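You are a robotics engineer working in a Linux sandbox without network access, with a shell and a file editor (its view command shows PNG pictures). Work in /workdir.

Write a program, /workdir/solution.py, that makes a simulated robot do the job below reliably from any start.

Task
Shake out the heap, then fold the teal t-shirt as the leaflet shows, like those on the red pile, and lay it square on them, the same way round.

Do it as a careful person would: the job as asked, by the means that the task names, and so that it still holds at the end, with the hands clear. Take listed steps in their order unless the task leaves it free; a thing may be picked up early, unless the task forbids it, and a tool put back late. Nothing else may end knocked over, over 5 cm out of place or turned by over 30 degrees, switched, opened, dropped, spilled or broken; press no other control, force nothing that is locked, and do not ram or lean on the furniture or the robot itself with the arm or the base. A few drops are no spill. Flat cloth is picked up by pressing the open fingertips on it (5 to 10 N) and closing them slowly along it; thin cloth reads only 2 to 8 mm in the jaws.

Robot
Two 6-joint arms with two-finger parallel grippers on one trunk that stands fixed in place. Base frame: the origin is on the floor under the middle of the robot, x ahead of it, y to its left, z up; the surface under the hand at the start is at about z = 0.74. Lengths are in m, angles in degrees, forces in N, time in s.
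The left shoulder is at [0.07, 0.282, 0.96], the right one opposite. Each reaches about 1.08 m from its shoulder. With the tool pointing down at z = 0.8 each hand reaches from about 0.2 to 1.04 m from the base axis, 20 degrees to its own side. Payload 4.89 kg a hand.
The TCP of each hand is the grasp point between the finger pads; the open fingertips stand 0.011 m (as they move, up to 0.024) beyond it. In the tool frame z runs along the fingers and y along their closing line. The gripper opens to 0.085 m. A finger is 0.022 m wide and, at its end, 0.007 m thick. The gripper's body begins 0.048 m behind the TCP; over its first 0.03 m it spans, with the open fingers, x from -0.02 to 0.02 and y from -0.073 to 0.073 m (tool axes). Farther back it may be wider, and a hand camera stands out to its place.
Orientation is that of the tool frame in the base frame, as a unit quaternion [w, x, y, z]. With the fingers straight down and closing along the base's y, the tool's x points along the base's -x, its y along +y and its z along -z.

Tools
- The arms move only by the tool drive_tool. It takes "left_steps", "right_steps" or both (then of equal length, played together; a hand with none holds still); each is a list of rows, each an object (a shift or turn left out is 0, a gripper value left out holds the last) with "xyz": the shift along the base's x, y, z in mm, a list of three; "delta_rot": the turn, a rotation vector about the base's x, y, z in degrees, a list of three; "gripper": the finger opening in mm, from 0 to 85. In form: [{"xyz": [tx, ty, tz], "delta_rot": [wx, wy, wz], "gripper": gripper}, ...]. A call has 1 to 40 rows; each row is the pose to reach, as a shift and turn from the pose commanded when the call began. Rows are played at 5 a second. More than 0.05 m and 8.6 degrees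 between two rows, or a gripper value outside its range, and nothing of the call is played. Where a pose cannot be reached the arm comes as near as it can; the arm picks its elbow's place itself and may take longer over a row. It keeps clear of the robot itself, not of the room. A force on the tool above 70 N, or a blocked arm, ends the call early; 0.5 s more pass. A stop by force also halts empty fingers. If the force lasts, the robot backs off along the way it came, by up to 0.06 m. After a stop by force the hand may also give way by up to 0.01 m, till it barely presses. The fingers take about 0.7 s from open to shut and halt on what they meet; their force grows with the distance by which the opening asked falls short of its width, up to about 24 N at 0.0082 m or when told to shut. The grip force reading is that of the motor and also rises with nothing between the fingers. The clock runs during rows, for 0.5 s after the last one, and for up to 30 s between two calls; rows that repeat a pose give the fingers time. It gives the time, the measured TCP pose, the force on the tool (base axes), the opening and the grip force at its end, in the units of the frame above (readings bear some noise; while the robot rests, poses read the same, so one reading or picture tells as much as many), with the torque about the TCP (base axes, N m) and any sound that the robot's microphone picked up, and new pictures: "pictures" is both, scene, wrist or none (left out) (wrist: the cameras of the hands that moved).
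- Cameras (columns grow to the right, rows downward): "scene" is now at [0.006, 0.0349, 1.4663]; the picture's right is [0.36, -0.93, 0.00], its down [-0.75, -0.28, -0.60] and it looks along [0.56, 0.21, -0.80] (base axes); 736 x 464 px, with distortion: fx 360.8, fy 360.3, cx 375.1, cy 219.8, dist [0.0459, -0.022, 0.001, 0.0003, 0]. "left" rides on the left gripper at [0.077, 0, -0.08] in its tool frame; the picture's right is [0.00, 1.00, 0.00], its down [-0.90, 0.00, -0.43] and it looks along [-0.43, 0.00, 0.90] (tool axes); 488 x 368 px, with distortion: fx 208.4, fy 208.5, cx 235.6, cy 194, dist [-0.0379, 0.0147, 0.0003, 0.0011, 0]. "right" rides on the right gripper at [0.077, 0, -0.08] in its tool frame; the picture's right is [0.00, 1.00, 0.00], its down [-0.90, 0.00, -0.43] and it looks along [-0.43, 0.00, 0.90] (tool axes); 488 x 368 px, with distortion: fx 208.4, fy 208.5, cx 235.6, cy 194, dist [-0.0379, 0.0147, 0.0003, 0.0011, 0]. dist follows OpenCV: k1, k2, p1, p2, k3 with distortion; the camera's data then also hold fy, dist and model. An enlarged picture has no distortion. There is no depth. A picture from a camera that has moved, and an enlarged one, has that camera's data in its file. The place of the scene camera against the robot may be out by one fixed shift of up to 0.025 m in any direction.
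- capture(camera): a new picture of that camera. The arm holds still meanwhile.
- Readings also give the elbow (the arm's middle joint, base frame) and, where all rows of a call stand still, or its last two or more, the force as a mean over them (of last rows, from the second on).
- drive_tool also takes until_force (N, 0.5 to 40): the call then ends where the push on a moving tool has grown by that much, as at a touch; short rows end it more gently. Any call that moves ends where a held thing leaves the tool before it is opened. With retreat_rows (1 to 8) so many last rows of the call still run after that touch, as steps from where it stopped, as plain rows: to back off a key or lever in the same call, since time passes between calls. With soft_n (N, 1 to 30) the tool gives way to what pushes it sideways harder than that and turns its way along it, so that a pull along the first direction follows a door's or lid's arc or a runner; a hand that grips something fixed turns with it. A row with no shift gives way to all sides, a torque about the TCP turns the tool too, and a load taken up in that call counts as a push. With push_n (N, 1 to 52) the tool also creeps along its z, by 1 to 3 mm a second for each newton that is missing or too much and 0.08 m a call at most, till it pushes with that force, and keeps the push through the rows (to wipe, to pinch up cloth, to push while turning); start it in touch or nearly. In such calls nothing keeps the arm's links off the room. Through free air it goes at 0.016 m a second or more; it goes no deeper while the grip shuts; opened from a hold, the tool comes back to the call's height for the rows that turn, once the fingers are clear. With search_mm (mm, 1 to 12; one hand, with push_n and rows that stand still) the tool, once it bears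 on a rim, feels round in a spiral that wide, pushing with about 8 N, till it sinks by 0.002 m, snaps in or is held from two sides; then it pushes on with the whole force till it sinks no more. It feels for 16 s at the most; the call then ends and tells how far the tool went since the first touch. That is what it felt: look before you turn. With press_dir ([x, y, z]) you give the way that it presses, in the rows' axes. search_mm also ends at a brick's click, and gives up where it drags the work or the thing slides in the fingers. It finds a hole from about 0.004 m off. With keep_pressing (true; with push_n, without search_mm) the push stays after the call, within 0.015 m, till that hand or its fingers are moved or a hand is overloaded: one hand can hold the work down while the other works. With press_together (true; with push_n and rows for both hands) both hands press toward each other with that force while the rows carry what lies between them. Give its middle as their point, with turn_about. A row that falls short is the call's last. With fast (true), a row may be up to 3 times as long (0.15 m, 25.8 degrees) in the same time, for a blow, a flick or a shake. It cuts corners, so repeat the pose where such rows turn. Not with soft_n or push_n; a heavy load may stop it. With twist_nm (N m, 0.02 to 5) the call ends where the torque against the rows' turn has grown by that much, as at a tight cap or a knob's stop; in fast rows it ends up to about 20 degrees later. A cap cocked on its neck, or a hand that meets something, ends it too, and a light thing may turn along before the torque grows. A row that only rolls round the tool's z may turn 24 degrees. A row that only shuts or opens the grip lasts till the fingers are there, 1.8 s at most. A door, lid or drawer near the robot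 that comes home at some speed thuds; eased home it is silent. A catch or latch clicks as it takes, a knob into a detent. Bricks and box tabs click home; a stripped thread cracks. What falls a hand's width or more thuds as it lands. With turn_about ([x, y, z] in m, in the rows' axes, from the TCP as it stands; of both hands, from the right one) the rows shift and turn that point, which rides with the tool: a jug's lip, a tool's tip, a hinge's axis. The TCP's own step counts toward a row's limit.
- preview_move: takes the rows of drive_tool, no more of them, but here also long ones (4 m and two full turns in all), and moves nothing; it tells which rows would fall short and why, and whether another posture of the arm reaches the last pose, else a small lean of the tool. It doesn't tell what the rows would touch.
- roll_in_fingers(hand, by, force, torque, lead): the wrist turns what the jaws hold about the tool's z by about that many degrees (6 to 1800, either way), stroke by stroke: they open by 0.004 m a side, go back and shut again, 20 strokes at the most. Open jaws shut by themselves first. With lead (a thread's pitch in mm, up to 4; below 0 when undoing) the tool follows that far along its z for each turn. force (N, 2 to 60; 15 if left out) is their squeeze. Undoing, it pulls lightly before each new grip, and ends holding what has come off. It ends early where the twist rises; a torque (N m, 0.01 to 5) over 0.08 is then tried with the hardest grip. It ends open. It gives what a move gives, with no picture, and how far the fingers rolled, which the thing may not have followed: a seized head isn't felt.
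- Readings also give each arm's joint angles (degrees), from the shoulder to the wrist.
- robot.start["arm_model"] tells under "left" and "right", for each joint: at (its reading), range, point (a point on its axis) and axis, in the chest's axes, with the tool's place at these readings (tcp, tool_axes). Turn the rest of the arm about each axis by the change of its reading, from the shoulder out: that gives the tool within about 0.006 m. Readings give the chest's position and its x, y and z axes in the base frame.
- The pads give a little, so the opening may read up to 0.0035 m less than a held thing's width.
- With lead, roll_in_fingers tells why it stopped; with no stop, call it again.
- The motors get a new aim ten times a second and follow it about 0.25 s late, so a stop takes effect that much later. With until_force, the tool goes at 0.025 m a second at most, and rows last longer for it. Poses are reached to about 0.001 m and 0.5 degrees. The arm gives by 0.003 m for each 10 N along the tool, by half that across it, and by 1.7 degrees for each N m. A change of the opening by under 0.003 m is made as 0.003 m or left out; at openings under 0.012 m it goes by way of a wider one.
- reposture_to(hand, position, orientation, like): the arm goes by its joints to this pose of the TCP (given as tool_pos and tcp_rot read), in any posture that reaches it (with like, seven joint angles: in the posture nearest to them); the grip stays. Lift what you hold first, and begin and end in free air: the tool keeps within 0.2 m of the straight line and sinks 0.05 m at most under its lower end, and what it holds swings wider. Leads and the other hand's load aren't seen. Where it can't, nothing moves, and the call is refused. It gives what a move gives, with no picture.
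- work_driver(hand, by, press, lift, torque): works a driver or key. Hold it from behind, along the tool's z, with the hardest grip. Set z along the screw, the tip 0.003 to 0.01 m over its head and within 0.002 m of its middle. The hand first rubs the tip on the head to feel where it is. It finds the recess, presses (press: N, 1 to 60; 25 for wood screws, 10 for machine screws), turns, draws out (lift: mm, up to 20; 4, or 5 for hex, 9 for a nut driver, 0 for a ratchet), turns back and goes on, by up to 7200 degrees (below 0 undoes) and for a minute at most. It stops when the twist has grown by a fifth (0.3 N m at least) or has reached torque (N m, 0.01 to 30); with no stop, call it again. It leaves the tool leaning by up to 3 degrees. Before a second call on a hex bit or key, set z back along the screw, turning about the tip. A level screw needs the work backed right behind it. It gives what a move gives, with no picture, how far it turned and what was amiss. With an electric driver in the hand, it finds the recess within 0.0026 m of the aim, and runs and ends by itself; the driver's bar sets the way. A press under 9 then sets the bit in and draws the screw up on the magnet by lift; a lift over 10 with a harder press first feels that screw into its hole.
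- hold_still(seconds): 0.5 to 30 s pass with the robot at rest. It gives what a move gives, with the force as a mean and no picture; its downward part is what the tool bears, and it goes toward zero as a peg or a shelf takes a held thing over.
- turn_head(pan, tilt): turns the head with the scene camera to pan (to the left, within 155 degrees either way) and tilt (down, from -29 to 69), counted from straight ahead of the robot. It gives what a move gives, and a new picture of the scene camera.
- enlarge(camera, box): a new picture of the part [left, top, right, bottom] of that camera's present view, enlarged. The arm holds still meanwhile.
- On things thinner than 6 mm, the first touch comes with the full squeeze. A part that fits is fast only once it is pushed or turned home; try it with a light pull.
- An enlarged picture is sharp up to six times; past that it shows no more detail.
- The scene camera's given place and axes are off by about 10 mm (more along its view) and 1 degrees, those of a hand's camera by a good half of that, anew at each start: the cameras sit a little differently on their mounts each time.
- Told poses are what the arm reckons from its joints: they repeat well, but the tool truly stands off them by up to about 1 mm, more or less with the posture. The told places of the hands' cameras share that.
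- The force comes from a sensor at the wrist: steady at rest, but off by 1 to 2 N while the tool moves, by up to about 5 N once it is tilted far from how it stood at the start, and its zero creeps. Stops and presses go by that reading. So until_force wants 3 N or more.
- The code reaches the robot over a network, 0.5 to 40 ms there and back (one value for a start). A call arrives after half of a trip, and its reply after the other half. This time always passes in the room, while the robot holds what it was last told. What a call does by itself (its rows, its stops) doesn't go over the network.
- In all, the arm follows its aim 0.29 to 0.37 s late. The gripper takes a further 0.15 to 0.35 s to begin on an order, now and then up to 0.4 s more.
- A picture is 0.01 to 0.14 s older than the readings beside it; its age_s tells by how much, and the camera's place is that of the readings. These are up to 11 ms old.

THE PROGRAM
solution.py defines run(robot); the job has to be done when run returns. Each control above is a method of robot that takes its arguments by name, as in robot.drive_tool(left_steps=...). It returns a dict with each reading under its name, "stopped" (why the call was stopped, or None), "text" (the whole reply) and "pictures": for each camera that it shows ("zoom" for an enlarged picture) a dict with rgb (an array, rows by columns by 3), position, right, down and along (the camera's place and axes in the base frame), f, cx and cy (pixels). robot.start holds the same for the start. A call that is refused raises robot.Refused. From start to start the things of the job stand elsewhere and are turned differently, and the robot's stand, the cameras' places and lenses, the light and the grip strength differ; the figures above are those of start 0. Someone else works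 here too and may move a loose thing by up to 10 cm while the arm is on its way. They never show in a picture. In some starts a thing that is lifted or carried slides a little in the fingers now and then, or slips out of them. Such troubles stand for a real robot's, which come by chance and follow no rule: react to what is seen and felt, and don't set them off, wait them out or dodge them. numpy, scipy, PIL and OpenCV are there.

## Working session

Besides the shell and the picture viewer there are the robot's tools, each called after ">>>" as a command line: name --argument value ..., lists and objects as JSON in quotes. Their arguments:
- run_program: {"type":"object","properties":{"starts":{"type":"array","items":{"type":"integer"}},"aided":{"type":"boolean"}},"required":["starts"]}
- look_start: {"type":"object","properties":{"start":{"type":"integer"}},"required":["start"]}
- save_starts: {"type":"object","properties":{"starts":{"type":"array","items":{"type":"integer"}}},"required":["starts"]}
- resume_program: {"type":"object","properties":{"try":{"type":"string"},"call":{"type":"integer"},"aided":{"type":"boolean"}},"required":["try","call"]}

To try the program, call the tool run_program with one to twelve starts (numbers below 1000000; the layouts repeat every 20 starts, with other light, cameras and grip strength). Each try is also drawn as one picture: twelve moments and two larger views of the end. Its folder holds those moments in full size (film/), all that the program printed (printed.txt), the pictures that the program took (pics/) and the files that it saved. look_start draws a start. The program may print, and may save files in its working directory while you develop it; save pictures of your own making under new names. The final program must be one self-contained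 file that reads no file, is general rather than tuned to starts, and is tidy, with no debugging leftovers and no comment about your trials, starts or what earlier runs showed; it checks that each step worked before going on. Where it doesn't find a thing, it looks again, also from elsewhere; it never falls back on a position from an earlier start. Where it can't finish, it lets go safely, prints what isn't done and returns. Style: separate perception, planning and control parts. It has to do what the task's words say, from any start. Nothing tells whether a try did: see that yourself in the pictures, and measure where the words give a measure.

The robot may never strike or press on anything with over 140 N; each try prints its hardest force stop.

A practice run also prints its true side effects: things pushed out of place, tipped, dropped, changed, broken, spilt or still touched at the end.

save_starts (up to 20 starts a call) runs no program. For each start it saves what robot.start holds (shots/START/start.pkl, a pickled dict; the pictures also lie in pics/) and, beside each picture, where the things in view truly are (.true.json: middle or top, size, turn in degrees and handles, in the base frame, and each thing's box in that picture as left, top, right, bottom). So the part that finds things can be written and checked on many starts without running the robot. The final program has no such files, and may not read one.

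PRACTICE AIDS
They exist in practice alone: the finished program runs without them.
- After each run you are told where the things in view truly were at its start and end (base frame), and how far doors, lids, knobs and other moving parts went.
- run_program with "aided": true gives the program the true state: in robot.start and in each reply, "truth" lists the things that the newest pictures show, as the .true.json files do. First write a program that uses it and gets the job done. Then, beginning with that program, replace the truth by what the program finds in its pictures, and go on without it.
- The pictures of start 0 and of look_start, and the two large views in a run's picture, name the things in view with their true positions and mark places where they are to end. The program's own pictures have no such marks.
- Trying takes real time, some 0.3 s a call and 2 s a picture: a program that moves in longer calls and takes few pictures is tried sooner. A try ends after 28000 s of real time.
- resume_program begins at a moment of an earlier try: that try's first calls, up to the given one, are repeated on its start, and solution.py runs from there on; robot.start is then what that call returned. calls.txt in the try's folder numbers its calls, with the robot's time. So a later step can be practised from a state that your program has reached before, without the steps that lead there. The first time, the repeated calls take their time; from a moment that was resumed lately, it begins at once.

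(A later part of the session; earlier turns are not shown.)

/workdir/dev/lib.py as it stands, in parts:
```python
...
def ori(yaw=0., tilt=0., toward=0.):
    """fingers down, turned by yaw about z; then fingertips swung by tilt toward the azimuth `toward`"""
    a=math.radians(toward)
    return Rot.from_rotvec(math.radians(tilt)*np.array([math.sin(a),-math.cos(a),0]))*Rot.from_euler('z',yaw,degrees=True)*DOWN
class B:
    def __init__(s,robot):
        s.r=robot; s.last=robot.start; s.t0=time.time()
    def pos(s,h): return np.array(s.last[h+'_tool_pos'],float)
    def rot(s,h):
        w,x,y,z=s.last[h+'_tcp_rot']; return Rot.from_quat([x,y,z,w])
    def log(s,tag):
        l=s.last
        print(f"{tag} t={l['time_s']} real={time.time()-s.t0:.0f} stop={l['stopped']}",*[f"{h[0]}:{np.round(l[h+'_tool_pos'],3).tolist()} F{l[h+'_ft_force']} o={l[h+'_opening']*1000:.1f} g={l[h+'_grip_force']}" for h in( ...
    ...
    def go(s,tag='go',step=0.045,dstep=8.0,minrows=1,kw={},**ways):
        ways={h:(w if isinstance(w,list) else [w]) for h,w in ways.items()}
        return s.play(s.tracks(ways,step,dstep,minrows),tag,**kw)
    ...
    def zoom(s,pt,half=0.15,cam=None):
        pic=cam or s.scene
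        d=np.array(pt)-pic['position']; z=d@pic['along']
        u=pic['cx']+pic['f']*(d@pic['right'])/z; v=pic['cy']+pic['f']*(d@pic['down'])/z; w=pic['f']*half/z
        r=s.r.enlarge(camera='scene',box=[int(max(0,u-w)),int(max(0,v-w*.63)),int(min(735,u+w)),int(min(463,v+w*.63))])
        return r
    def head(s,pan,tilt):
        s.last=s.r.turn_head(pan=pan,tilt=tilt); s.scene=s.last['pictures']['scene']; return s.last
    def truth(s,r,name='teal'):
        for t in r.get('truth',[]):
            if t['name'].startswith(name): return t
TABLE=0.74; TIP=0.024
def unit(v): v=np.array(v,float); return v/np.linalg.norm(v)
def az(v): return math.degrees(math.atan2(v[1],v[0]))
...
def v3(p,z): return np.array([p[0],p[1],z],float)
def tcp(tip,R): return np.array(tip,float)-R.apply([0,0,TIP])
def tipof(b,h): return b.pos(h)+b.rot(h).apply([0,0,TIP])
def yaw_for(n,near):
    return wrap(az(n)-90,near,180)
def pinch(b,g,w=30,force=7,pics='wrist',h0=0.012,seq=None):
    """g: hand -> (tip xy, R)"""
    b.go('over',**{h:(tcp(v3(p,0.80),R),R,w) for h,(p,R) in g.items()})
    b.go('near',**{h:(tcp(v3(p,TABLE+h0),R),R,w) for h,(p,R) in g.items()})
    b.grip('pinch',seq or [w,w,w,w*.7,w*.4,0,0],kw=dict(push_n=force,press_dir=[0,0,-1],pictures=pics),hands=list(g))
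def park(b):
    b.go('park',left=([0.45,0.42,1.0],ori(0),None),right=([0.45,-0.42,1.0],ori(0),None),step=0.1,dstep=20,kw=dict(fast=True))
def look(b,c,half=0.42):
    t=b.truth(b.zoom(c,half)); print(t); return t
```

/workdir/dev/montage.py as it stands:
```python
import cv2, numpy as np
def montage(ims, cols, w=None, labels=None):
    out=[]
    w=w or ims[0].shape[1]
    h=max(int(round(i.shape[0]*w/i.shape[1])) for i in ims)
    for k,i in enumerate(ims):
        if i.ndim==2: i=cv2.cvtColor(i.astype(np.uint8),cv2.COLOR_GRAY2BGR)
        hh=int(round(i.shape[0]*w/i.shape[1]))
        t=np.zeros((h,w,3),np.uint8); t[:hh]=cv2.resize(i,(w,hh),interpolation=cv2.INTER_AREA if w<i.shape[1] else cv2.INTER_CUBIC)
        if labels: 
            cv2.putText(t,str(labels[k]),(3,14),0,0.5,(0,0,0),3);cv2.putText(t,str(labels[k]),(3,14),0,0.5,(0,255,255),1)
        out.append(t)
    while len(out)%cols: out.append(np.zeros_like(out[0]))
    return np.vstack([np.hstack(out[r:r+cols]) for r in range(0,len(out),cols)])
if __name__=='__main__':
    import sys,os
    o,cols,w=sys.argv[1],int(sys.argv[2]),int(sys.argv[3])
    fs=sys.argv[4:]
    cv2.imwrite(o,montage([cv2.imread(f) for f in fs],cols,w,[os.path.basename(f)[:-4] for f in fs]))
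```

>>> run_program --starts '[3,5,14,0]' --aided true

```text
start 3: the program ran to its end; ended at 54 s after 22 calls; force stops 0; side effects: none; picture: runs/004_start3/film.png
truly, at the start (base frame, m): teal t-shirt middle [0.46, 0.047, 0.742], its own corners (two of the hem, then the upper outer ends) [[0.23, -0.121, 0.742], [0.227, 0.212, 0.742], [0.573, 0.3, 0.743], [0.577, -0.205, 0.743]], the middle of its top edge [0.663, 0.048, 0.742], 100% lying open; t-shirt leaflet middle [0.771, -0.389, 0.873], turned -95.0 degrees; folded red t-shirt middle [0.354, -0.37, 0.771], turned -94.0 degrees; folded red t-shirt middle [0.364, -0.371, 0.75], turned -96.0 degrees
truly, at the end (base frame, m): teal t-shirt middle [0.524, 0.05, 0.754], its own corners (two of the hem, then the upper outer ends) [[0.617, 0.003, 0.757], [0.613, 0.109, 0.761], [0.531, 0.018, 0.755], [0.55, 0.1, 0.755]], the middle of its top edge [0.645, 0.055, 0.742], 28% lying open; folded red t-shirt middle [0.354, -0.37, 0.771], turned -94.0 degrees; folded red t-shirt middle [0.364, -0.371, 0.75], turned -96.0 degrees; t-shirt leaflet middle [0.771, -0.389, 0.873], turned -95.0 degrees
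-0.108, 0.772] F[-0.3, -0.3, 0.6] o=29.5 g=0.1 r:[0.525, -0.179, 0.772] F[0.2, -0.1, 0.4] o=30.0 g=0.0
pinch t=25.5 real=242 stop=None l:[0.244, -0.107, 0.766] F[-0.7, 0.6, 5.7] o=1.9 g=35.3 r:[0.526, -0.178, 0.766] F[-1.1, 0.3, 8.1] o=1.7 g=35.5
fold t=29.3 real=318 stop=None l:[0.242, 0.037, 0.772] F[-1.0, 0.3, -0.1] o=1.9 g=36.4 r:[0.516, 0.113, 0.771] F[-0.8, 1.2, 0.8] o=1.7 g=35.8
release t=31.4 real=367 stop=None l:[0.242, 0.051, 0.789] F[-0.5, 0.2, -1.0] o=19.9 g=0.2 r:[0.502, 0.134, 0.802] F[-1.2, 1.3, 0.5] o=19.7 g=0.0
    >> ["left hand out of reach, approached as far as the arm can: row 5 (row 5: the arm would meet the robot's body; short by 0.017 m and 0.0 degrees)"]
park t=32.3 real=372 stop=None l:[0.243, 0.051, 0.789] F[-0.9, -0.5, -0.9] o=19.9 g=0.1 r:[0.494, 0.042, 0.836] F[-0.9, 0.5, 0.5] o=19.7 g=0.0
    >> ["left hand out of reach, approached as far as the arm can: row 1 (row 1: the arm would meet the robot's body; short by 0.079 m and 7.0 degrees)"]
{'name': 'teal t-shirt', 'centre': [0.45, 0.054, 0.748], 'corners': [[0.222, 0.149, 0.752], [0.223, -0.038, 0.752], [0.65, -0.028, 0.743], [0.648, 0.135, 0.747]], 'top_z': 0.786, 'own_corners': [[0.227, 0.026, 0.758], [0.225, 0.134, 0.746], [0.535, 0.018, 0.757], [0.539, 0.103, 0.767]], 'lies_open': 0.53, 'neck': [0.651, 0.054, 0.742]}
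over t=35.9 real=379 stop=None l:[0.227, 0.14, 0.824] F[-0.5, -0.6, 0.0] o=34.1 g=0.0 r:[0.219, 0.02, 0.824] F[0.6, -0.3, 0.1] o=33.6 g=0.2
near t=37.0 real=390 stop=None l:[0.226, 0.14, 0.776] F[-0.4, -0.1, 0.9] o=34.1 g=0.1 r:[0.22, 0.02, 0.776] F[0.3, -0.3, 0.4] o=33.6 g=0.0
pinch t=44.5 real=495 stop=None l:[0.226, 0.14, 0.77] F[-0.4, 0.4, 7.0] o=5.5 g=4.3 r:[0.22, 0.02, 0.768] F[1.6, -1.1, 6.1] o=1.9 g=36.3
fold t=48.6 real=551 stop=None l:[0.634, 0.116, 0.781] F[-0.2, -0.9, 0.4] o=2.4 g=36.0 r:[0.628, -0.005, 0.781] F[-2.6, -2.5, 0.9] o=1.7 g=36.1
release t=51.5 real=580 stop=None l:[0.661, 0.114, 0.892] F[-0.5, -0.2, 0.4] o=25.2 g=0.1 r:[0.654, -0.007, 0.891] F[-3.0, -2.5, 0.4] o=24.5 g=0.0
park t=54.2 real=583 stop=None l:[0.45, 0.42, 1.0] F[-0.3, 0.2, -0.2] o=25.2 g=0.1 r:[0.45, -0.42, 1.0] F[-0.1, -0.1, 0.0] o=24.5 g=0.1
{'name': 'teal t-shirt', 'centre': [0.524, 0.05, 0.754], 'corners': [[0.436, 0.143, 0.763], [0.43, -0.041, 0.757], [0.638, -0.033, 0.749], [0.641, 0.136, 0.744]], 'top_z': 0.79, 'own_corners': [[0.617, 0.003, 0.757], [0.613, 0.109, 0.761], [0.531, 0.018, 0.755], [0.55, 0.1, 0.755]], 'lies_open': 0.28, 'neck': [0.645, 0.055, 0.742]}

start 5: the program ran to its end; ended at 61 s after 22 calls; force stops 0; side effects: none; picture: runs/004_start5/film.png
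truly, at the start (base frame, m): teal t-shirt middle [0.455, 0.058, 0.742], its own corners (two of the hem, then the upper outer ends) [[0.22, -0.104, 0.742], [0.227, 0.229, 0.742], [0.575, 0.308, 0.743], [0.565, -0.197, 0.743]], the middle of its top edge [0.658, 0.054, 0.742], 100% lying open; t-shirt leaflet middle [0.766, -0.338, 0.873], turned -95.0 degrees; folded red t-shirt middle [0.46, -0.363, 0.771], turned -87.0 degrees; folded red t-shirt middle [0.471, -0.357, 0.75], turned -90.0 degrees
truly, at the end (base frame, m): teal t-shirt middle [0.521, 0.061, 0.756], its own corners (two of the hem, then the upper outer ends) [[0.61, -0.006, 0.765], [0.617, 0.114, 0.768], [0.507, 0.072, 0.755], [0.563, 0.106, 0.759]], the middle of its top edge [0.647, 0.056, 0.742], 28% lying open; folded red t-shirt middle [0.46, -0.363, 0.771], turned -87.0 degrees; folded red t-shirt middle [0.471, -0.357, 0.75], turned -90.0 degrees; t-shirt leaflet middle [0.766, -0.338, 0.873], turned -95.0 degrees
 [0.227, 0.166, 0.746], [0.508, 0.055, 0.767], [0.561, -0.187, 0.742]], 'lies_open': 0.79, 'neck': [0.653, 0.063, 0.742]}
over t=21.9 real=197 stop=None l:[0.234, -0.094, 0.825] F[0.0, 0.3, 0.2] o=24.0 g=0.0 r:[0.512, -0.174, 0.824] F[-0.2, -0.2, 0.4] o=24.0 g=0.1
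near t=22.9 real=202 stop=None l:[0.234, -0.094, 0.772] F[0.2, -1.0, 0.9] o=24.0 g=0.0 r:[0.513, -0.173, 0.772] F[0.0, 0.2, 0.4] o=24.0 g=0.1
pinch t=30.3 real=328 stop=None l:[0.235, -0.094, 0.766] F[-0.1, 0.9, 6.8] o=1.6 g=5.9 r:[0.514, -0.173, 0.766] F[-0.6, -0.1, 7.0] o=1.9 g=7.3
fold t=34.3 real=414 stop=None l:[0.238, 0.053, 0.776] F[0.8, -1.1, -0.4] o=1.3 g=1.9 r:[0.516, 0.12, 0.776] F[-0.5, -0.8, 0.6] o=1.9 g=6.8
release t=37.0 real=443 stop=None l:[0.238, 0.071, 0.891] F[-0.6, -0.6, -1.1] o=19.8 g=0.0 r:[0.507, 0.135, 0.892] F[-0.5, -0.6, -0.2] o=19.8 g=0.2
park t=38.9 real=445 stop=None l:[0.45, 0.42, 1.0] F[0.7, -0.8, -0.5] o=19.8 g=0.1 r:[0.45, -0.42, 0.999] F[0.0, -0.2, -0.2] o=19.8 g=0.1
{'name': 'teal t-shirt', 'centre': [0.445, 0.064, 0.749], 'corners': [[0.216, -0.027, 0.745], [0.649, -0.02, 0.742], [0.654, 0.123, 0.748], [0.222, 0.17, 0.748]], 'top_z': 0.787, 'own_corners': [[0.218, 0.04, 0.753], [0.222, 0.156, 0.746], [0.501, 0.07, 0.758], [0.542, 0.107, 0.778]], 'lies_open': 0.53, 'neck': [0.65, 0.053, 0.742]}
over t=42.2 real=451 stop=None l:[0.229, 0.157, 0.824] F[0.4, -0.5, -0.8] o=40.0 g=0.1 r:[0.216, 0.038, 0.824] F[0.3, -0.6, 0.2] o=40.0 g=0.1
near t=43.2 real=457 stop=None l:[0.229, 0.157, 0.776] F[0.7, -0.4, 0.2] o=40.0 g=0.0 r:[0.217, 0.038, 0.776] F[0.1, 0.1, 0.3] o=40.0 g=0.0
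pinch t=51.4 real=561 stop=None l:[0.23, 0.157, 0.769] F[1.4, -0.6, 6.6] o=3.5 g=36.8 r:[0.218, 0.038, 0.767] F[0.8, -1.1, 7.2] o=1.9 g=36.9
fold t=55.4 real=603 stop=None l:[0.62, 0.116, 0.784] F[-0.4, -0.8, 0.9] o=3.2 g=36.1 r:[0.608, -0.004, 0.784] F[1.0, -0.3, -0.2] o=1.9 g=37.7
release t=58.1 real=623 stop=None l:[0.636, 0.114, 0.901] F[-0.2, -0.6, 0.1] o=25.3 g=0.0 r:[0.624, -0.005, 0.901] F[0.4, -0.2, -0.1] o=25.3 g=0.0
park t=60.6 real=626 stop=None l:[0.452, 0.42, 1.0] F[0.3, -0.9, 0.1] o=25.3 g=0.1 r:[0.451, -0.42, 1.0] F[-0.2, -0.1, 0.0] o=25.3 g=0.1
{'name': 'teal t-shirt', 'centre': [0.521, 0.061, 0.756], 'corners': [[0.421, -0.025, 0.751], [0.641, -0.022, 0.748], [0.65, 0.127, 0.745], [0.443, 0.159, 0.744]], 'top_z': 0.807, 'own_corners': [[0.61, -0.006, 0.765], [0.617, 0.114, 0.768], [0.507, 0.072, 0.755], [0.563, 0.106, 0.759]], 'lies_open': 0.28, 'neck': [0.647, 0.056, 0.742]}

start 14: the program ran to its end; ended at 63 s after 22 calls; force stops 0; side effects: none; picture: runs/004_start14/film.png
truly, at the start (base frame, m): teal t-shirt middle [0.557, 0.06, 0.742], its own corners (two of the hem, then the upper outer ends) [[0.322, -0.102, 0.742], [0.329, 0.231, 0.742], [0.677, 0.31, 0.743], [0.667, -0.195, 0.743]], the middle of its top edge [0.76, 0.056, 0.742], 100% lying open; folded red t-shirt middle [0.538, -0.348, 0.771], turned -73.0 degrees; folded red t-shirt middle [0.547, -0.337, 0.75], turned -75.0 degrees; t-shirt leaflet middle [0.837, -0.371, 0.873], turned -90.0 degrees
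truly, at the end (base frame, m): teal t-shirt middle [0.589, 0.049, 0.753], its own corners (two of the hem, then the upper outer ends) [[0.687, -0.004, 0.763], [0.517, -0.007, 0.782], [0.638, 0.01, 0.755], [0.631, 0.103, 0.764]], the middle of its top edge [0.737, 0.056, 0.742], 32% lying open; folded red t-shirt middle [0.538, -0.348, 0.771], turned -73.0 degrees; folded red t-shirt middle [0.547, -0.337, 0.75], turned -75.0 degrees; t-shirt leaflet middle [0.837, -0.371, 0.873], turned -90.0 degrees
[0.2, 0.3, 0.6] o=36.0 g=0.0 r:[0.614, -0.166, 0.772] F[-0.2, -0.4, -0.1] o=36.4 g=0.0
pinch t=33.1 real=414 stop=None l:[0.333, -0.084, 0.767] F[-0.5, 1.5, 7.4] o=0.0 g=34.8 r:[0.614, -0.165, 0.767] F[0.6, 1.3, 6.9] o=1.6 g=42.9
fold t=36.7 real=459 stop=None l:[0.337, 0.051, 0.769] F[0.4, 0.8, 0.2] o=0.0 g=34.0 r:[0.612, 0.118, 0.768] F[-0.9, -0.2, 1.3] o=1.6 g=42.8
release t=39.7 real=485 stop=None l:[0.337, 0.082, 0.874] F[0.3, 1.0, -0.1] o=20.0 g=0.0 r:[0.596, 0.145, 0.874] F[-0.5, 0.2, 1.2] o=19.6 g=0.0
park t=41.7 real=488 stop=None l:[0.45, 0.419, 1.0] F[0.2, 0.3, -0.5] o=20.0 g=0.2 r:[0.45, -0.42, 1.0] F[0.0, -0.1, -0.1] o=19.6 g=0.1
{'name': 'teal t-shirt', 'centre': [0.544, 0.06, 0.748], 'corners': [[0.318, 0.159, 0.743], [0.316, -0.042, 0.755], [0.741, -0.024, 0.746], [0.747, 0.138, 0.748]], 'top_z': 0.785, 'own_corners': [[0.315, -0.027, 0.747], [0.323, 0.102, 0.75], [0.646, 0.013, 0.757], [0.641, 0.104, 0.768]], 'lies_open': 0.55, 'neck': [0.747, 0.057, 0.742]}
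over t=44.8 real=494 stop=None l:[0.313, 0.097, 0.824] F[0.1, 0.3, 0.4] o=30.0 g=0.0 r:[0.318, -0.023, 0.824] F[-0.3, -0.8, -0.3] o=29.6 g=0.0
near t=45.8 real=501 stop=None l:[0.312, 0.098, 0.777] F[0.2, 0.4, 0.5] o=30.0 g=0.0 r:[0.318, -0.023, 0.777] F[-0.3, -0.4, 0.2] o=29.6 g=0.0
pinch t=53.2 real=595 stop=None l:[0.313, 0.098, 0.768] F[0.1, 0.8, 7.3] o=0.0 g=34.2 r:[0.318, -0.023, 0.77] F[1.5, 0.3, 5.9] o=3.6 g=12.2
fold t=57.1 real=633 stop=None l:[0.683, 0.115, 0.826] F[-0.7, 1.6, 2.4] o=0.0 g=34.1 r:[0.68, -0.007, 0.833] F[0.6, -1.0, 0.8] o=3.2 g=10.4
    >> ['right hand out of reach, approached as far as the arm can: row 16 (row 16: joint 3 at its end (1 is at the shoulder); short by 0.012 m and 1.0 degrees)']
release t=59.2 real=647 stop=None l:[0.697, 0.116, 0.84] F[-0.5, 2.0, 2.2] o=24.8 g=0.0 r:[0.68, -0.007, 0.834] F[0.9, -1.3, 0.8] o=25.2 g=0.1
    >> ['right hand out of reach, approached as far as the arm can: row 4 (row 4: joint 3 at its end (1 is at the shoulder); short by 0.018 m and 0.0 degrees)']
park t=62.5 real=652 stop=None l:[0.452, 0.42, 1.0] F[0.2, 0.4, 0.2] o=24.8 g=0.0 r:[0.45, -0.421, 1.001] F[-0.3, 0.2, -0.3] o=25.2 g=0.0
{'name': 'teal t-shirt', 'centre': [0.589, 0.049, 0.753], 'corners': [[0.48, 0.132, 0.768], [0.474, -0.012, 0.742], [0.732, -0.025, 0.746], [0.736, 0.137, 0.748]], 'top_z': 0.79, 'own_corners': [[0.687, -0.004, 0.763], [0.517, -0.007, 0.782], [0.638, 0.01, 0.755], [0.631, 0.103, 0.764]], 'lies_open': 0.32, 'neck': [0.737, 0.056, 0.742]}

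start 0: the program ran to its end; ended at 20 s after 12 calls; force stops 0; side effects: shirt is still touched; picture: runs/004_start0/film.png
truly, at the start (base frame, m): teal t-shirt middle [0.455, 0.301, 0.772], its own corners (two of the hem, then the upper outer ends) [[0.534, 0.305, 0.741], [0.462, 0.296, 0.741], [0.406, 0.399, 0.741], [0.51, 0.224, 0.741]], the middle of its top edge [0.371, 0.323, 0.745], 20% lying open; folded red t-shirt middle [0.479, -0.232, 0.771], turned -60.0 degrees; folded red t-shirt middle [0.485, -0.228, 0.75], turned -63.0 degrees; t-shirt leaflet middle [0.818, -0.356, 0.873], turned -94.0 degrees
truly, at the end (base frame, m): teal t-shirt middle [0.494, 0.409, 0.76], its own corners (two of the hem, then the upper outer ends) [[0.53, 0.339, 0.758], [0.491, 0.412, 0.759], [0.542, 0.402, 0.741], [0.485, 0.234, 0.746]], the middle of its top edge [0.5, 0.294, 0.741], 23% lying open; folded red t-shirt middle [0.479, -0.232, 0.771], turned -60.0 degrees; folded red t-shirt middle [0.485, -0.228, 0.75], turned -63.0 degrees; t-shirt leaflet middle [0.818, -0.356, 0.873], turned -94.0 degrees
over t=3.6 real=7 stop=None l:[0.454, 0.301, 0.92] F[0.3, -0.3, 0.5] o=50.4 g=0.1 r:[0.45, -0.42, 1.05] F[-0.4, -0.1, -0.1] o=85.3 g=0.1
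down t=4.9 real=30 stop=None l:[0.455, 0.301, 0.801] F[-0.3, 0.2, 1.1] o=50.4 g=0.4 r:[0.45, -0.42, 1.05] F[-0.4, -0.2, 0.0] o=85.3 g=0.1
close t=7.8 real=115 stop=None l:[0.456, 0.301, 0.8] F[-0.2, 0.5, 0.5] o=8.4 g=17.6 r:[0.45, -0.42, 1.05] F[-0.3, 0.1, 0.0] o=85.3 g=0.1
lift t=11.1 real=172 stop=None l:[0.55, 0.15, 1.299] F[-0.5, -0.4, -0.8] o=8.0 g=17.3 r:[0.45, -0.42, 1.05] F[-0.3, -0.1, -0.2] o=85.3 g=0.0
{'name': 'teal t-shirt', 'centre': [0.55, 0.144, 1.164], 'corners': [[0.441, 0.21, 1.087], [0.507, 0.082, 1.057], [0.6, 0.072, 1.043], [0.628, 0.196, 1.1]], 'top_z': 1.313, 'own_corners': [[0.592, 0.187, 1.118], [0.562, 0.148, 1.172], [0.448, 0.199, 1.08], [0.618, 0.156, 1.014]], 'lies_open': 0.13, 'neck': [0.53, 0.13, 1.032]}
turn t=14.2 real=207 stop=None l:[0.55, 0.15, 1.299] F[0.2, -0.7, -1.0] o=7.6 g=16.3 r:[0.45, -0.42, 1.05] F[-0.4, -0.4, -0.5] o=85.3 g=0.0
{'name': 'teal t-shirt', 'centre': [0.546, 0.149, 1.163], 'corners': [[0.473, 0.107, 1.042], [0.589, 0.057, 1.102], [0.621, 0.249, 1.08], [0.48, 0.19, 1.056]], 'top_z': 1.311, 'own_corners': [[0.588, 0.106, 1.118], [0.548, 0.138, 1.172], [0.61, 0.245, 1.072], [0.55, 0.067, 1.016]], 'lies_open': 0.13, 'neck': [0.543, 0.171, 1.03]}
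lay t=18.7 real=280 stop=None l:[0.5, 0.5, 0.8] F[0.1, -0.7, 0.1] o=7.6 g=16.7 r:[0.45, -0.42, 1.05] F[-0.6, 0.2, -0.7] o=85.3 g=0.0
{'name': 'teal t-shirt', 'centre': [0.494, 0.409, 0.76], 'corners': [[0.404, 0.278, 0.748], [0.495, 0.23, 0.746], [0.539, 0.522, 0.76], [0.479, 0.54, 0.787]], 'top_z': 0.813, 'own_corners': [[0.53, 0.339, 0.758], [0.491, 0.412, 0.759], [0.542, 0.402, 0.741], [0.485, 0.234, 0.746]], 'lies_open': 0.23, 'neck': [0.5, 0.294, 0.741]}
```

```bash
cd /workdir; for d in $(ls -d runs/* | tail -4); do echo $d; grep -v '>>' $d/printed.txt | cut -c1-330 | grep -v '^over\|^near\|^park'; done
```

```text
runs/004_start0
down t=4.9 real=30 stop=None l:[0.455, 0.301, 0.801] F[-0.3, 0.2, 1.1] o=50.4 g=0.4 r:[0.45, -0.42, 1.05] F[-0.4, -0.2, 0.0] o=85.3 g=0.1
close t=7.8 real=115 stop=None l:[0.456, 0.301, 0.8] F[-0.2, 0.5, 0.5] o=8.4 g=17.6 r:[0.45, -0.42, 1.05] F[-0.3, 0.1, 0.0] o=85.3 g=0.1
lift t=11.1 real=172 stop=None l:[0.55, 0.15, 1.299] F[-0.5, -0.4, -0.8] o=8.0 g=17.3 r:[0.45, -0.42, 1.05] F[-0.3, -0.1, -0.2] o=85.3 g=0.0
{'name': 'teal t-shirt', 'centre': [0.55, 0.144, 1.164], 'corners': [[0.441, 0.21, 1.087], [0.507, 0.082, 1.057], [0.6, 0.072, 1.043], [0.628, 0.196, 1.1]], 'top_z': 1.313, 'own_corners': [[0.592, 0.187, 1.118], [0.562, 0.148, 1.172], [0.448, 0.199, 1.08], [0.618, 0.156, 1.014]], 'lies_open': 0.13, 'neck': [0.53, 0.13, 1.032]}
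turn t=14.2 real=207 stop=None l:[0.55, 0.15, 1.299] F[0.2, -0.7, -1.0] o=7.6 g=16.3 r:[0.45, -0.42, 1.05] F[-0.4, -0.4, -0.5] o=85.3 g=0.0
{'name': 'teal t-shirt', 'centre': [0.546, 0.149, 1.163], 'corners': [[0.473, 0.107, 1.042], [0.589, 0.057, 1.102], [0.621, 0.249, 1.08], [0.48, 0.19, 1.056]], 'top_z': 1.311, 'own_corners': [[0.588, 0.106, 1.118], [0.548, 0.138, 1.172], [0.61, 0.245, 1.072], [0.55, 0.067, 1.016]], 'lies_open': 0.13, 'neck': [0.543, 0.171, 1.03]
lay t=18.7 real=280 stop=None l:[0.5, 0.5, 0.8] F[0.1, -0.7, 0.1] o=7.6 g=16.7 r:[0.45, -0.42, 1.05] F[-0.6, 0.2, -0.7] o=85.3 g=0.0
{'name': 'teal t-shirt', 'centre': [0.494, 0.409, 0.76], 'corners': [[0.404, 0.278, 0.748], [0.495, 0.23, 0.746], [0.539, 0.522, 0.76], [0.479, 0.54, 0.787]], 'top_z': 0.813, 'own_corners': [[0.53, 0.339, 0.758], [0.491, 0.412, 0.759], [0.542, 0.402, 0.741], [0.485, 0.234, 0.746]], 'lies_open': 0.23, 'neck': [0.5, 0.294, 0.741]}
runs/004_start14
pinch t=17.7 real=221 stop=None l:[0.632, 0.295, 0.767] F[0.5, 0.5, 7.2] o=2.4 g=9.0 r:[0.348, 0.229, 0.767] F[0.6, -1.8, 6.8] o=1.6 g=43.0
fold t=21.4 real=299 stop=None l:[0.616, 0.012, 0.769] F[-2.1, 0.5, -0.4] o=2.0 g=6.1 r:[0.345, 0.094, 0.768] F[-1.3, 0.9, 0.7] o=1.6 g=42.9
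release t=24.2 real=347 stop=None l:[0.6, -0.013, 0.875] F[-1.6, 0.3, -0.7] o=20.0 g=0.0 r:[0.344, 0.062, 0.874] F[-1.2, 0.6, -0.1] o=19.6 g=0.0
{'name': 'teal t-shirt', 'centre': [0.549, 0.041, 0.745], 'corners': [[0.315, -0.085, 0.742], [0.66, -0.182, 0.743], [0.75, 0.147, 0.748], [0.322, 0.17, 0.743]], 'top_z': 0.767, 'own_corners': [[0.315, -0.085, 0.742], [0.327, 0.111, 0.75], [0.651, 0.01, 0.757], [0.66, -0.182, 0.743]], 'lies_open': 0.8, 'neck': [0.751, 0.067, 0.7
pinch t=33.1 real=414 stop=None l:[0.333, -0.084, 0.767] F[-0.5, 1.5, 7.4] o=0.0 g=34.8 r:[0.614, -0.165, 0.767] F[0.6, 1.3, 6.9] o=1.6 g=42.9
fold t=36.7 real=459 stop=None l:[0.337, 0.051, 0.769] F[0.4, 0.8, 0.2] o=0.0 g=34.0 r:[0.612, 0.118, 0.768] F[-0.9, -0.2, 1.3] o=1.6 g=42.8
release t=39.7 real=485 stop=None l:[0.337, 0.082, 0.874] F[0.3, 1.0, -0.1] o=20.0 g=0.0 r:[0.596, 0.145, 0.874] F[-0.5, 0.2, 1.2] o=19.6 g=0.0
{'name': 'teal t-shirt', 'centre': [0.544, 0.06, 0.748], 'corners': [[0.318, 0.159, 0.743], [0.316, -0.042, 0.755], [0.741, -0.024, 0.746], [0.747, 0.138, 0.748]], 'top_z': 0.785, 'own_corners': [[0.315, -0.027, 0.747], [0.323, 0.102, 0.75], [0.646, 0.013, 0.757], [0.641, 0.104, 0.768]], 'lies_open': 0.55, 'neck': [0.747, 0.057,
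pinch t=53.2 real=595 stop=None l:[0.313, 0.098, 0.768] F[0.1, 0.8, 7.3] o=0.0 g=34.2 r:[0.318, -0.023, 0.77] F[1.5, 0.3, 5.9] o=3.6 g=12.2
fold t=57.1 real=633 stop=None l:[0.683, 0.115, 0.826] F[-0.7, 1.6, 2.4] o=0.0 g=34.1 r:[0.68, -0.007, 0.833] F[0.6, -1.0, 0.8] o=3.2 g=10.4
release t=59.2 real=647 stop=None l:[0.697, 0.116, 0.84] F[-0.5, 2.0, 2.2] o=24.8 g=0.0 r:[0.68, -0.007, 0.834] F[0.9, -1.3, 0.8] o=25.2 g=0.1
{'name': 'teal t-shirt', 'centre': [0.589, 0.049, 0.753], 'corners': [[0.48, 0.132, 0.768], [0.474, -0.012, 0.742], [0.732, -0.025, 0.746], [0.736, 0.137, 0.748]], 'top_z': 0.79, 'own_corners': [[0.687, -0.004, 0.763], [0.517, -0.007, 0.782], [0.638, 0.01, 0.755], [0.631, 0.103, 0.764]], 'lies_open': 0.32, 'neck': [0.737, 0.056,
runs/004_start3
pinch t=9.2 real=96 stop=None l:[0.526, 0.287, 0.766] F[0.8, 0.0, 5.7] o=1.7 g=35.7 r:[0.246, 0.213, 0.766] F[-0.7, -1.9, 7.5] o=0.0 g=28.9
fold t=12.9 real=164 stop=None l:[0.521, -0.004, 0.772] F[-0.7, -0.1, 1.2] o=1.7 g=36.0 r:[0.248, 0.068, 0.772] F[0.7, 0.3, 0.7] o=0.0 g=28.8
release t=15.8 real=187 stop=None l:[0.507, -0.026, 0.882] F[-0.2, -0.3, 1.3] o=19.7 g=0.1 r:[0.248, 0.042, 0.883] F[0.5, 0.4, 0.5] o=19.9 g=0.1
{'name': 'teal t-shirt', 'centre': [0.455, 0.029, 0.745], 'corners': [[0.225, -0.106, 0.742], [0.573, -0.192, 0.742], [0.652, 0.143, 0.747], [0.228, 0.16, 0.752]], 'top_z': 0.778, 'own_corners': [[0.225, -0.106, 0.742], [0.23, 0.146, 0.747], [0.543, 0.006, 0.763], [0.573, -0.192, 0.742]], 'lies_open': 0.79, 'neck': [0.657, 0.062
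pinch t=25.5 real=242 stop=None l:[0.244, -0.107, 0.766] F[-0.7, 0.6, 5.7] o=1.9 g=35.3 r:[0.526, -0.178, 0.766] F[-1.1, 0.3, 8.1] o=1.7 g=35.5
fold t=29.3 real=318 stop=None l:[0.242, 0.037, 0.772] F[-1.0, 0.3, -0.1] o=1.9 g=36.4 r:[0.516, 0.113, 0.771] F[-0.8, 1.2, 0.8] o=1.7 g=35.8
release t=31.4 real=367 stop=None l:[0.242, 0.051, 0.789] F[-0.5, 0.2, -1.0] o=19.9 g=0.2 r:[0.502, 0.134, 0.802] F[-1.2, 1.3, 0.5] o=19.7 g=0.0
{'name': 'teal t-shirt', 'centre': [0.45, 0.054, 0.748], 'corners': [[0.222, 0.149, 0.752], [0.223, -0.038, 0.752], [0.65, -0.028, 0.743], [0.648, 0.135, 0.747]], 'top_z': 0.786, 'own_corners': [[0.227, 0.026, 0.758], [0.225, 0.134, 0.746], [0.535, 0.018, 0.757], [0.539, 0.103, 0.767]], 'lies_open': 0.53, 'neck': [0.651, 0.054, 
pinch t=44.5 real=495 stop=None l:[0.226, 0.14, 0.77] F[-0.4, 0.4, 7.0] o=5.5 g=4.3 r:[0.22, 0.02, 0.768] F[1.6, -1.1, 6.1] o=1.9 g=36.3
fold t=48.6 real=551 stop=None l:[0.634, 0.116, 0.781] F[-0.2, -0.9, 0.4] o=2.4 g=36.0 r:[0.628, -0.005, 0.781] F[-2.6, -2.5, 0.9] o=1.7 g=36.1
release t=51.5 real=580 stop=None l:[0.661, 0.114, 0.892] F[-0.5, -0.2, 0.4] o=25.2 g=0.1 r:[0.654, -0.007, 0.891] F[-3.0, -2.5, 0.4] o=24.5 g=0.0
{'name': 'teal t-shirt', 'centre': [0.524, 0.05, 0.754], 'corners': [[0.436, 0.143, 0.763], [0.43, -0.041, 0.757], [0.638, -0.033, 0.749], [0.641, 0.136, 0.744]], 'top_z': 0.79, 'own_corners': [[0.617, 0.003, 0.757], [0.613, 0.109, 0.761], [0.531, 0.018, 0.755], [0.55, 0.1, 0.755]], 'lies_open': 0.28, 'neck': [0.645, 0.055, 0.74
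runs/004_start5
pinch t=9.2 real=74 stop=None l:[0.528, 0.297, 0.766] F[1.1, -1.0, 6.8] o=1.6 g=40.7 r:[0.245, 0.23, 0.766] F[-0.7, -1.5, 8.1] o=0.0 g=30.9
fold t=13.9 real=169 stop=None l:[0.516, 0.004, 0.775] F[0.3, -0.5, -1.1] o=0.6 g=42.4 r:[0.241, 0.084, 0.776] F[0.3, 0.5, 0.0] o=0.0 g=30.5
release t=16.5 real=189 stop=None l:[0.507, -0.011, 0.891] F[0.7, -0.5, -2.0] o=19.8 g=0.0 r:[0.24, 0.067, 0.892] F[-0.1, 0.9, -0.6] o=19.8 g=0.1
{'name': 'teal t-shirt', 'centre': [0.449, 0.039, 0.745], 'corners': [[0.216, -0.091, 0.742], [0.561, -0.187, 0.742], [0.67, 0.118, 0.742], [0.227, 0.18, 0.75]], 'top_z': 0.779, 'own_corners': [[0.216, -0.091, 0.742], [0.227, 0.166, 0.746], [0.508, 0.055, 0.767], [0.561, -0.187, 0.742]], 'lies_open': 0.79, 'neck': [0.653, 0.063,
pinch t=30.3 real=328 stop=None l:[0.235, -0.094, 0.766] F[-0.1, 0.9, 6.8] o=1.6 g=5.9 r:[0.514, -0.173, 0.766] F[-0.6, -0.1, 7.0] o=1.9 g=7.3
fold t=34.3 real=414 stop=None l:[0.238, 0.053, 0.776] F[0.8, -1.1, -0.4] o=1.3 g=1.9 r:[0.516, 0.12, 0.776] F[-0.5, -0.8, 0.6] o=1.9 g=6.8
release t=37.0 real=443 stop=None l:[0.238, 0.071, 0.891] F[-0.6, -0.6, -1.1] o=19.8 g=0.0 r:[0.507, 0.135, 0.892] F[-0.5, -0.6, -0.2] o=19.8 g=0.2
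{'name': 'teal t-shirt', 'centre': [0.445, 0.064, 0.749], 'corners': [[0.216, -0.027, 0.745], [0.649, -0.02, 0.742], [0.654, 0.123, 0.748], [0.222, 0.17, 0.748]], 'top_z': 0.787, 'own_corners': [[0.218, 0.04, 0.753], [0.222, 0.156, 0.746], [0.501, 0.07, 0.758], [0.542, 0.107, 0.778]], 'lies_open': 0.53, 'neck': [0.65, 0.053, 0.7
pinch t=51.4 real=561 stop=None l:[0.23, 0.157, 0.769] F[1.4, -0.6, 6.6] o=3.5 g=36.8 r:[0.218, 0.038, 0.767] F[0.8, -1.1, 7.2] o=1.9 g=36.9
fold t=55.4 real=603 stop=None l:[0.62, 0.116, 0.784] F[-0.4, -0.8, 0.9] o=3.2 g=36.1 r:[0.608, -0.004, 0.784] F[1.0, -0.3, -0.2] o=1.9 g=37.7
release t=58.1 real=623 stop=None l:[0.636, 0.114, 0.901] F[-0.2, -0.6, 0.1] o=25.3 g=0.0 r:[0.624, -0.005, 0.901] F[0.4, -0.2, -0.1] o=25.3 g=0.0
{'name': 'teal t-shirt', 'centre': [0.521, 0.061, 0.756], 'corners': [[0.421, -0.025, 0.751], [0.641, -0.022, 0.748], [0.65, 0.127, 0.745], [0.443, 0.159, 0.744]], 'top_z': 0.807, 'own_corners': [[0.61, -0.006, 0.765], [0.617, 0.114, 0.768], [0.507, 0.072, 0.755], [0.563, 0.106, 0.759]], 'lies_open': 0.28, 'neck': [0.647, 0.056,
```

```bash
cd /workdir; python3 dev/montage.py v/a.png 3 560 runs/004_start{3,5,14,0}/pics/*zoom.png
```

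```text
(no output)
```

View /workdir/v/a.png

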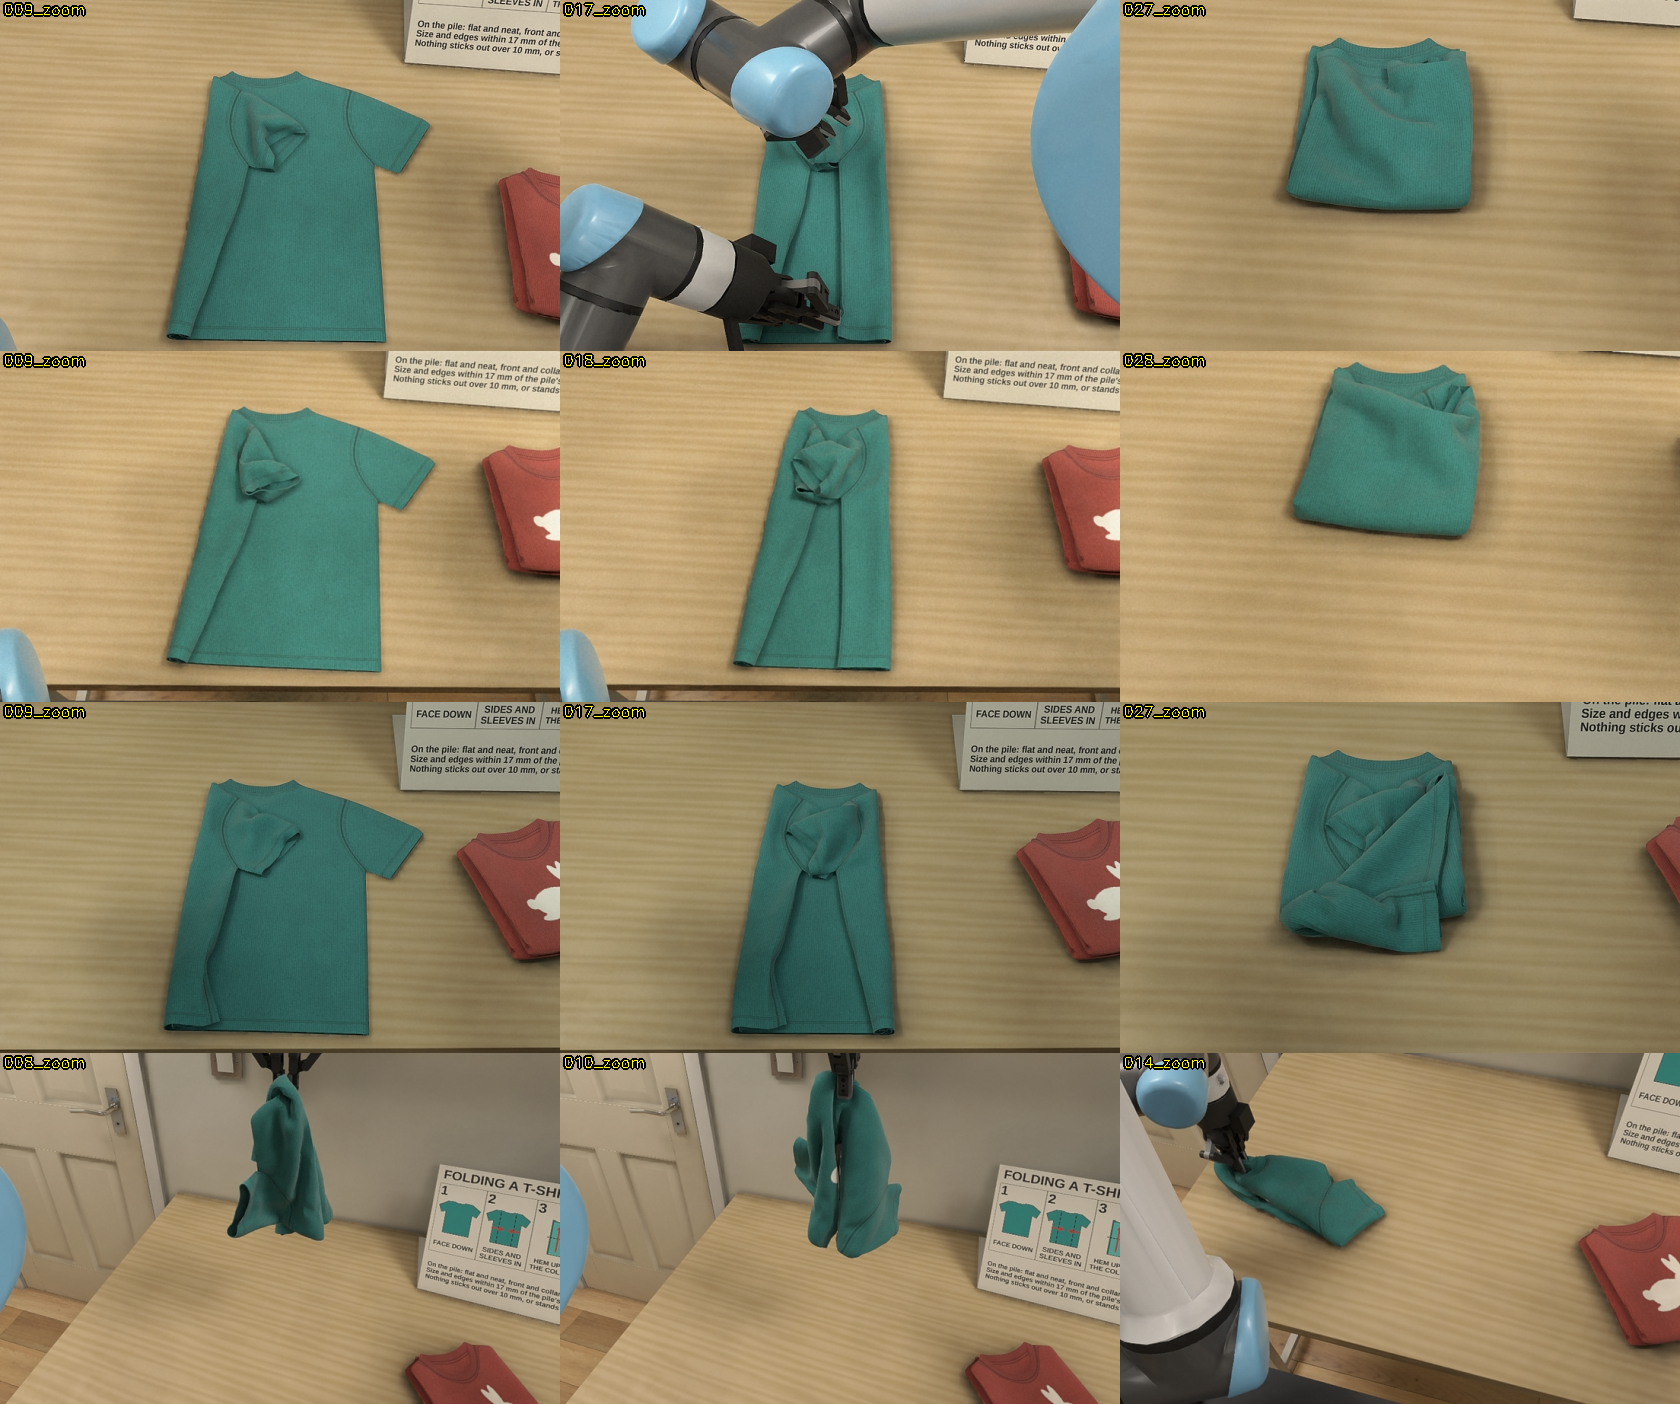

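```bash
cd /workdir; python3 - <<'E'
s=open('dev/lib.py').read()
s=s.replace("class B:","""import builtins
_LOG=open('log.txt','w')
def print(*a): builtins.print(*a,file=_LOG,flush=True)
class B:""")
open('dev/lib.py','w').write(s)
E
cat > dev/e3.py <<'E'
import pickle
def fit(S,Q):
    S=np.array(S);Q=np.array(Q)[:,:2]; s=S-S.mean(0);q=Q-Q.mean(0)
    a=math.atan2((s[:,0]*q[:,1]-s[:,1]*q[:,0]).sum(),(s*q).sum()); M=np.array([[math.cos(a),-math.sin(a)],[math.sin(a),math.cos(a)]])
    return Q.mean(0)-M@S.mean(0),M
def calib(b,t):
    out=[]
    b.head(5,48)
    for L,R in [([0.62,0.42,0.92],[0.50,-0.28,0.92]),([0.36,0.22,0.92],[0.36,-0.18,0.92]),([0.68,0.16,0.92],[0.55,-0.10,1.10])]:
        b.go('cal',left=(L,ori(-90),0),right=(R,ori(90),0),step=0.1,dstep=20,kw=dict(fast=True))
        for h in('left','right'):
            r=b.zoom(tipof(b,h),0.12); out.append((h,r))
    b.go('cal',left=([0.5,0.25,1.1],ori(0),85),right=([0.55,-0.15,1.1],ori(0),85),step=0.1,dstep=20,kw=dict(fast=True))
    for h in('left','right'): out.append((h,b.r.capture(camera=h))); out.append((h,b.r.enlarge(camera=h,box=[80,200,400,340])))
    park(b); out.append(('t',b.zoom(t['centre'],0.5)))
    pickle.dump(out,open('cal.pkl','wb'))
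def side(b,o,M,s,V):
    far,near=('left','right') if s>0 else ('right','left')
    w=V['w']/1000; rim=V['rim']/1000; half=0.09
    lo,hi=np.array([0.247,s*0.207]),np.array([0.335,s*0.26]); nc=np.array([-0.516,s*0.857])
    if V['sl']=='top':
        e=hi+0.022*unit([0.075,-s*0.125]); n=np.array([0.857,s*0.516])
    elif V['sl']=='y':
        e=lo+(hi-lo)*0.8+[0,-s*0.004]; n=np.array([0,s*1.])
    else: e=lo+(hi-lo)*V['sl']; n=nc
    E={far:(e,n),near:(np.array([0.016,s*0.1665]),np.array([0,s*1.]))}
    g={h:(o+M@(e-n*(w/2+rim)),ori(yaw_for(M@n,0))) for h,(e,n) in E.items()}
    W=V['w']
    pinch(b,g,W,force=V['F'],h0=0.006,seq={'slow':[W,W,W*.75,W*.5,W*.25,0],'mid':[W,W,W*.5,0],'fast':[W,W,0]}[V['seq']])
    ways={h:[] for h in E}; inn=M@np.array([0,-s])
    for h,(e,n) in E.items():
        m=e-n*(w+rim); L=abs(m[1])-half; p0=tipof(b,h)[:2]
        y0=yaw_for(M@n,0); y1=yaw_for(M@(n*[1,-1]),0); n1=M@(n*[1,-1])
        tilt=V['tilt'] if h==far else min(V['tilt'],30)
        for f,z,tl in [(0.15,0.3,0),(0.35,0.62,0.2),(0.5,0.75,0.45),(0.7,0.6,0.7),(0.88,0.3,0.9),(1,0,1)]:
            R=ori(y0+(y1-y0)*f*V['yawf'],tilt*tl,az(-n1) if V['sl'] not in('top',) and V['yawf'] else az(-inn))
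            ways[h].append((tcp(v3(p0+inn*((2*L-0.012)*f),TABLE+z*L+0.016*f),R),R,0))
    b.go('fold',**ways,step=0.03,kw=dict(pictures='wrist'))
    op=V['op']; i3=v3(inn,0)
    ways={h:[(None,None,op),(b.pos(h)+i3*0.05+[0,0,V['rise']],None,op),(b.pos(h)+i3*0.05+[0,0,0.06],None,op)] for h in E}
    b.go('release',**ways,step=0.02)
BASE=dict(w=30,rim=6,sl=0.5,F=7,seq='mid',tilt=40,yawf=1,op=20,rise=0.008)
VAR={-0.088:{},0.047:dict(seq='fast'),0.058:dict(seq='slow'),-0.068:dict(w=40),0.023:dict(w=22),0.037:dict(sl=0.8),0.024:dict(sl='y'),0.057:dict(F=10,sl=0.8,tilt=55),0.06:dict(F=4),0.066:dict(rim=0,w=36),-0.014:dict(tilt=15,op=30)}
def run(robot):
    b=B(robot); t=b.truth(robot.start)
    calib(b,t)
    k=round(t['centre'][1],3); V=dict(BASE,**VAR[k])
    if k==0.057 and t['centre'][0]>0.4615: V=dict(BASE,sl='top',yawf=0)
    print(V)
    S=[[0,-.1665],[0,.1665],[.3465,.2525],[.3465,-.2525]]
    o,M=fit(S,t['own_corners']); c0=t['centre']
    side(b,o,M,1,V); park(b); look(b,c0,0.36)
E
cat dev/lib.py dev/e3.py > solution.py
```

```text
(no output)
```

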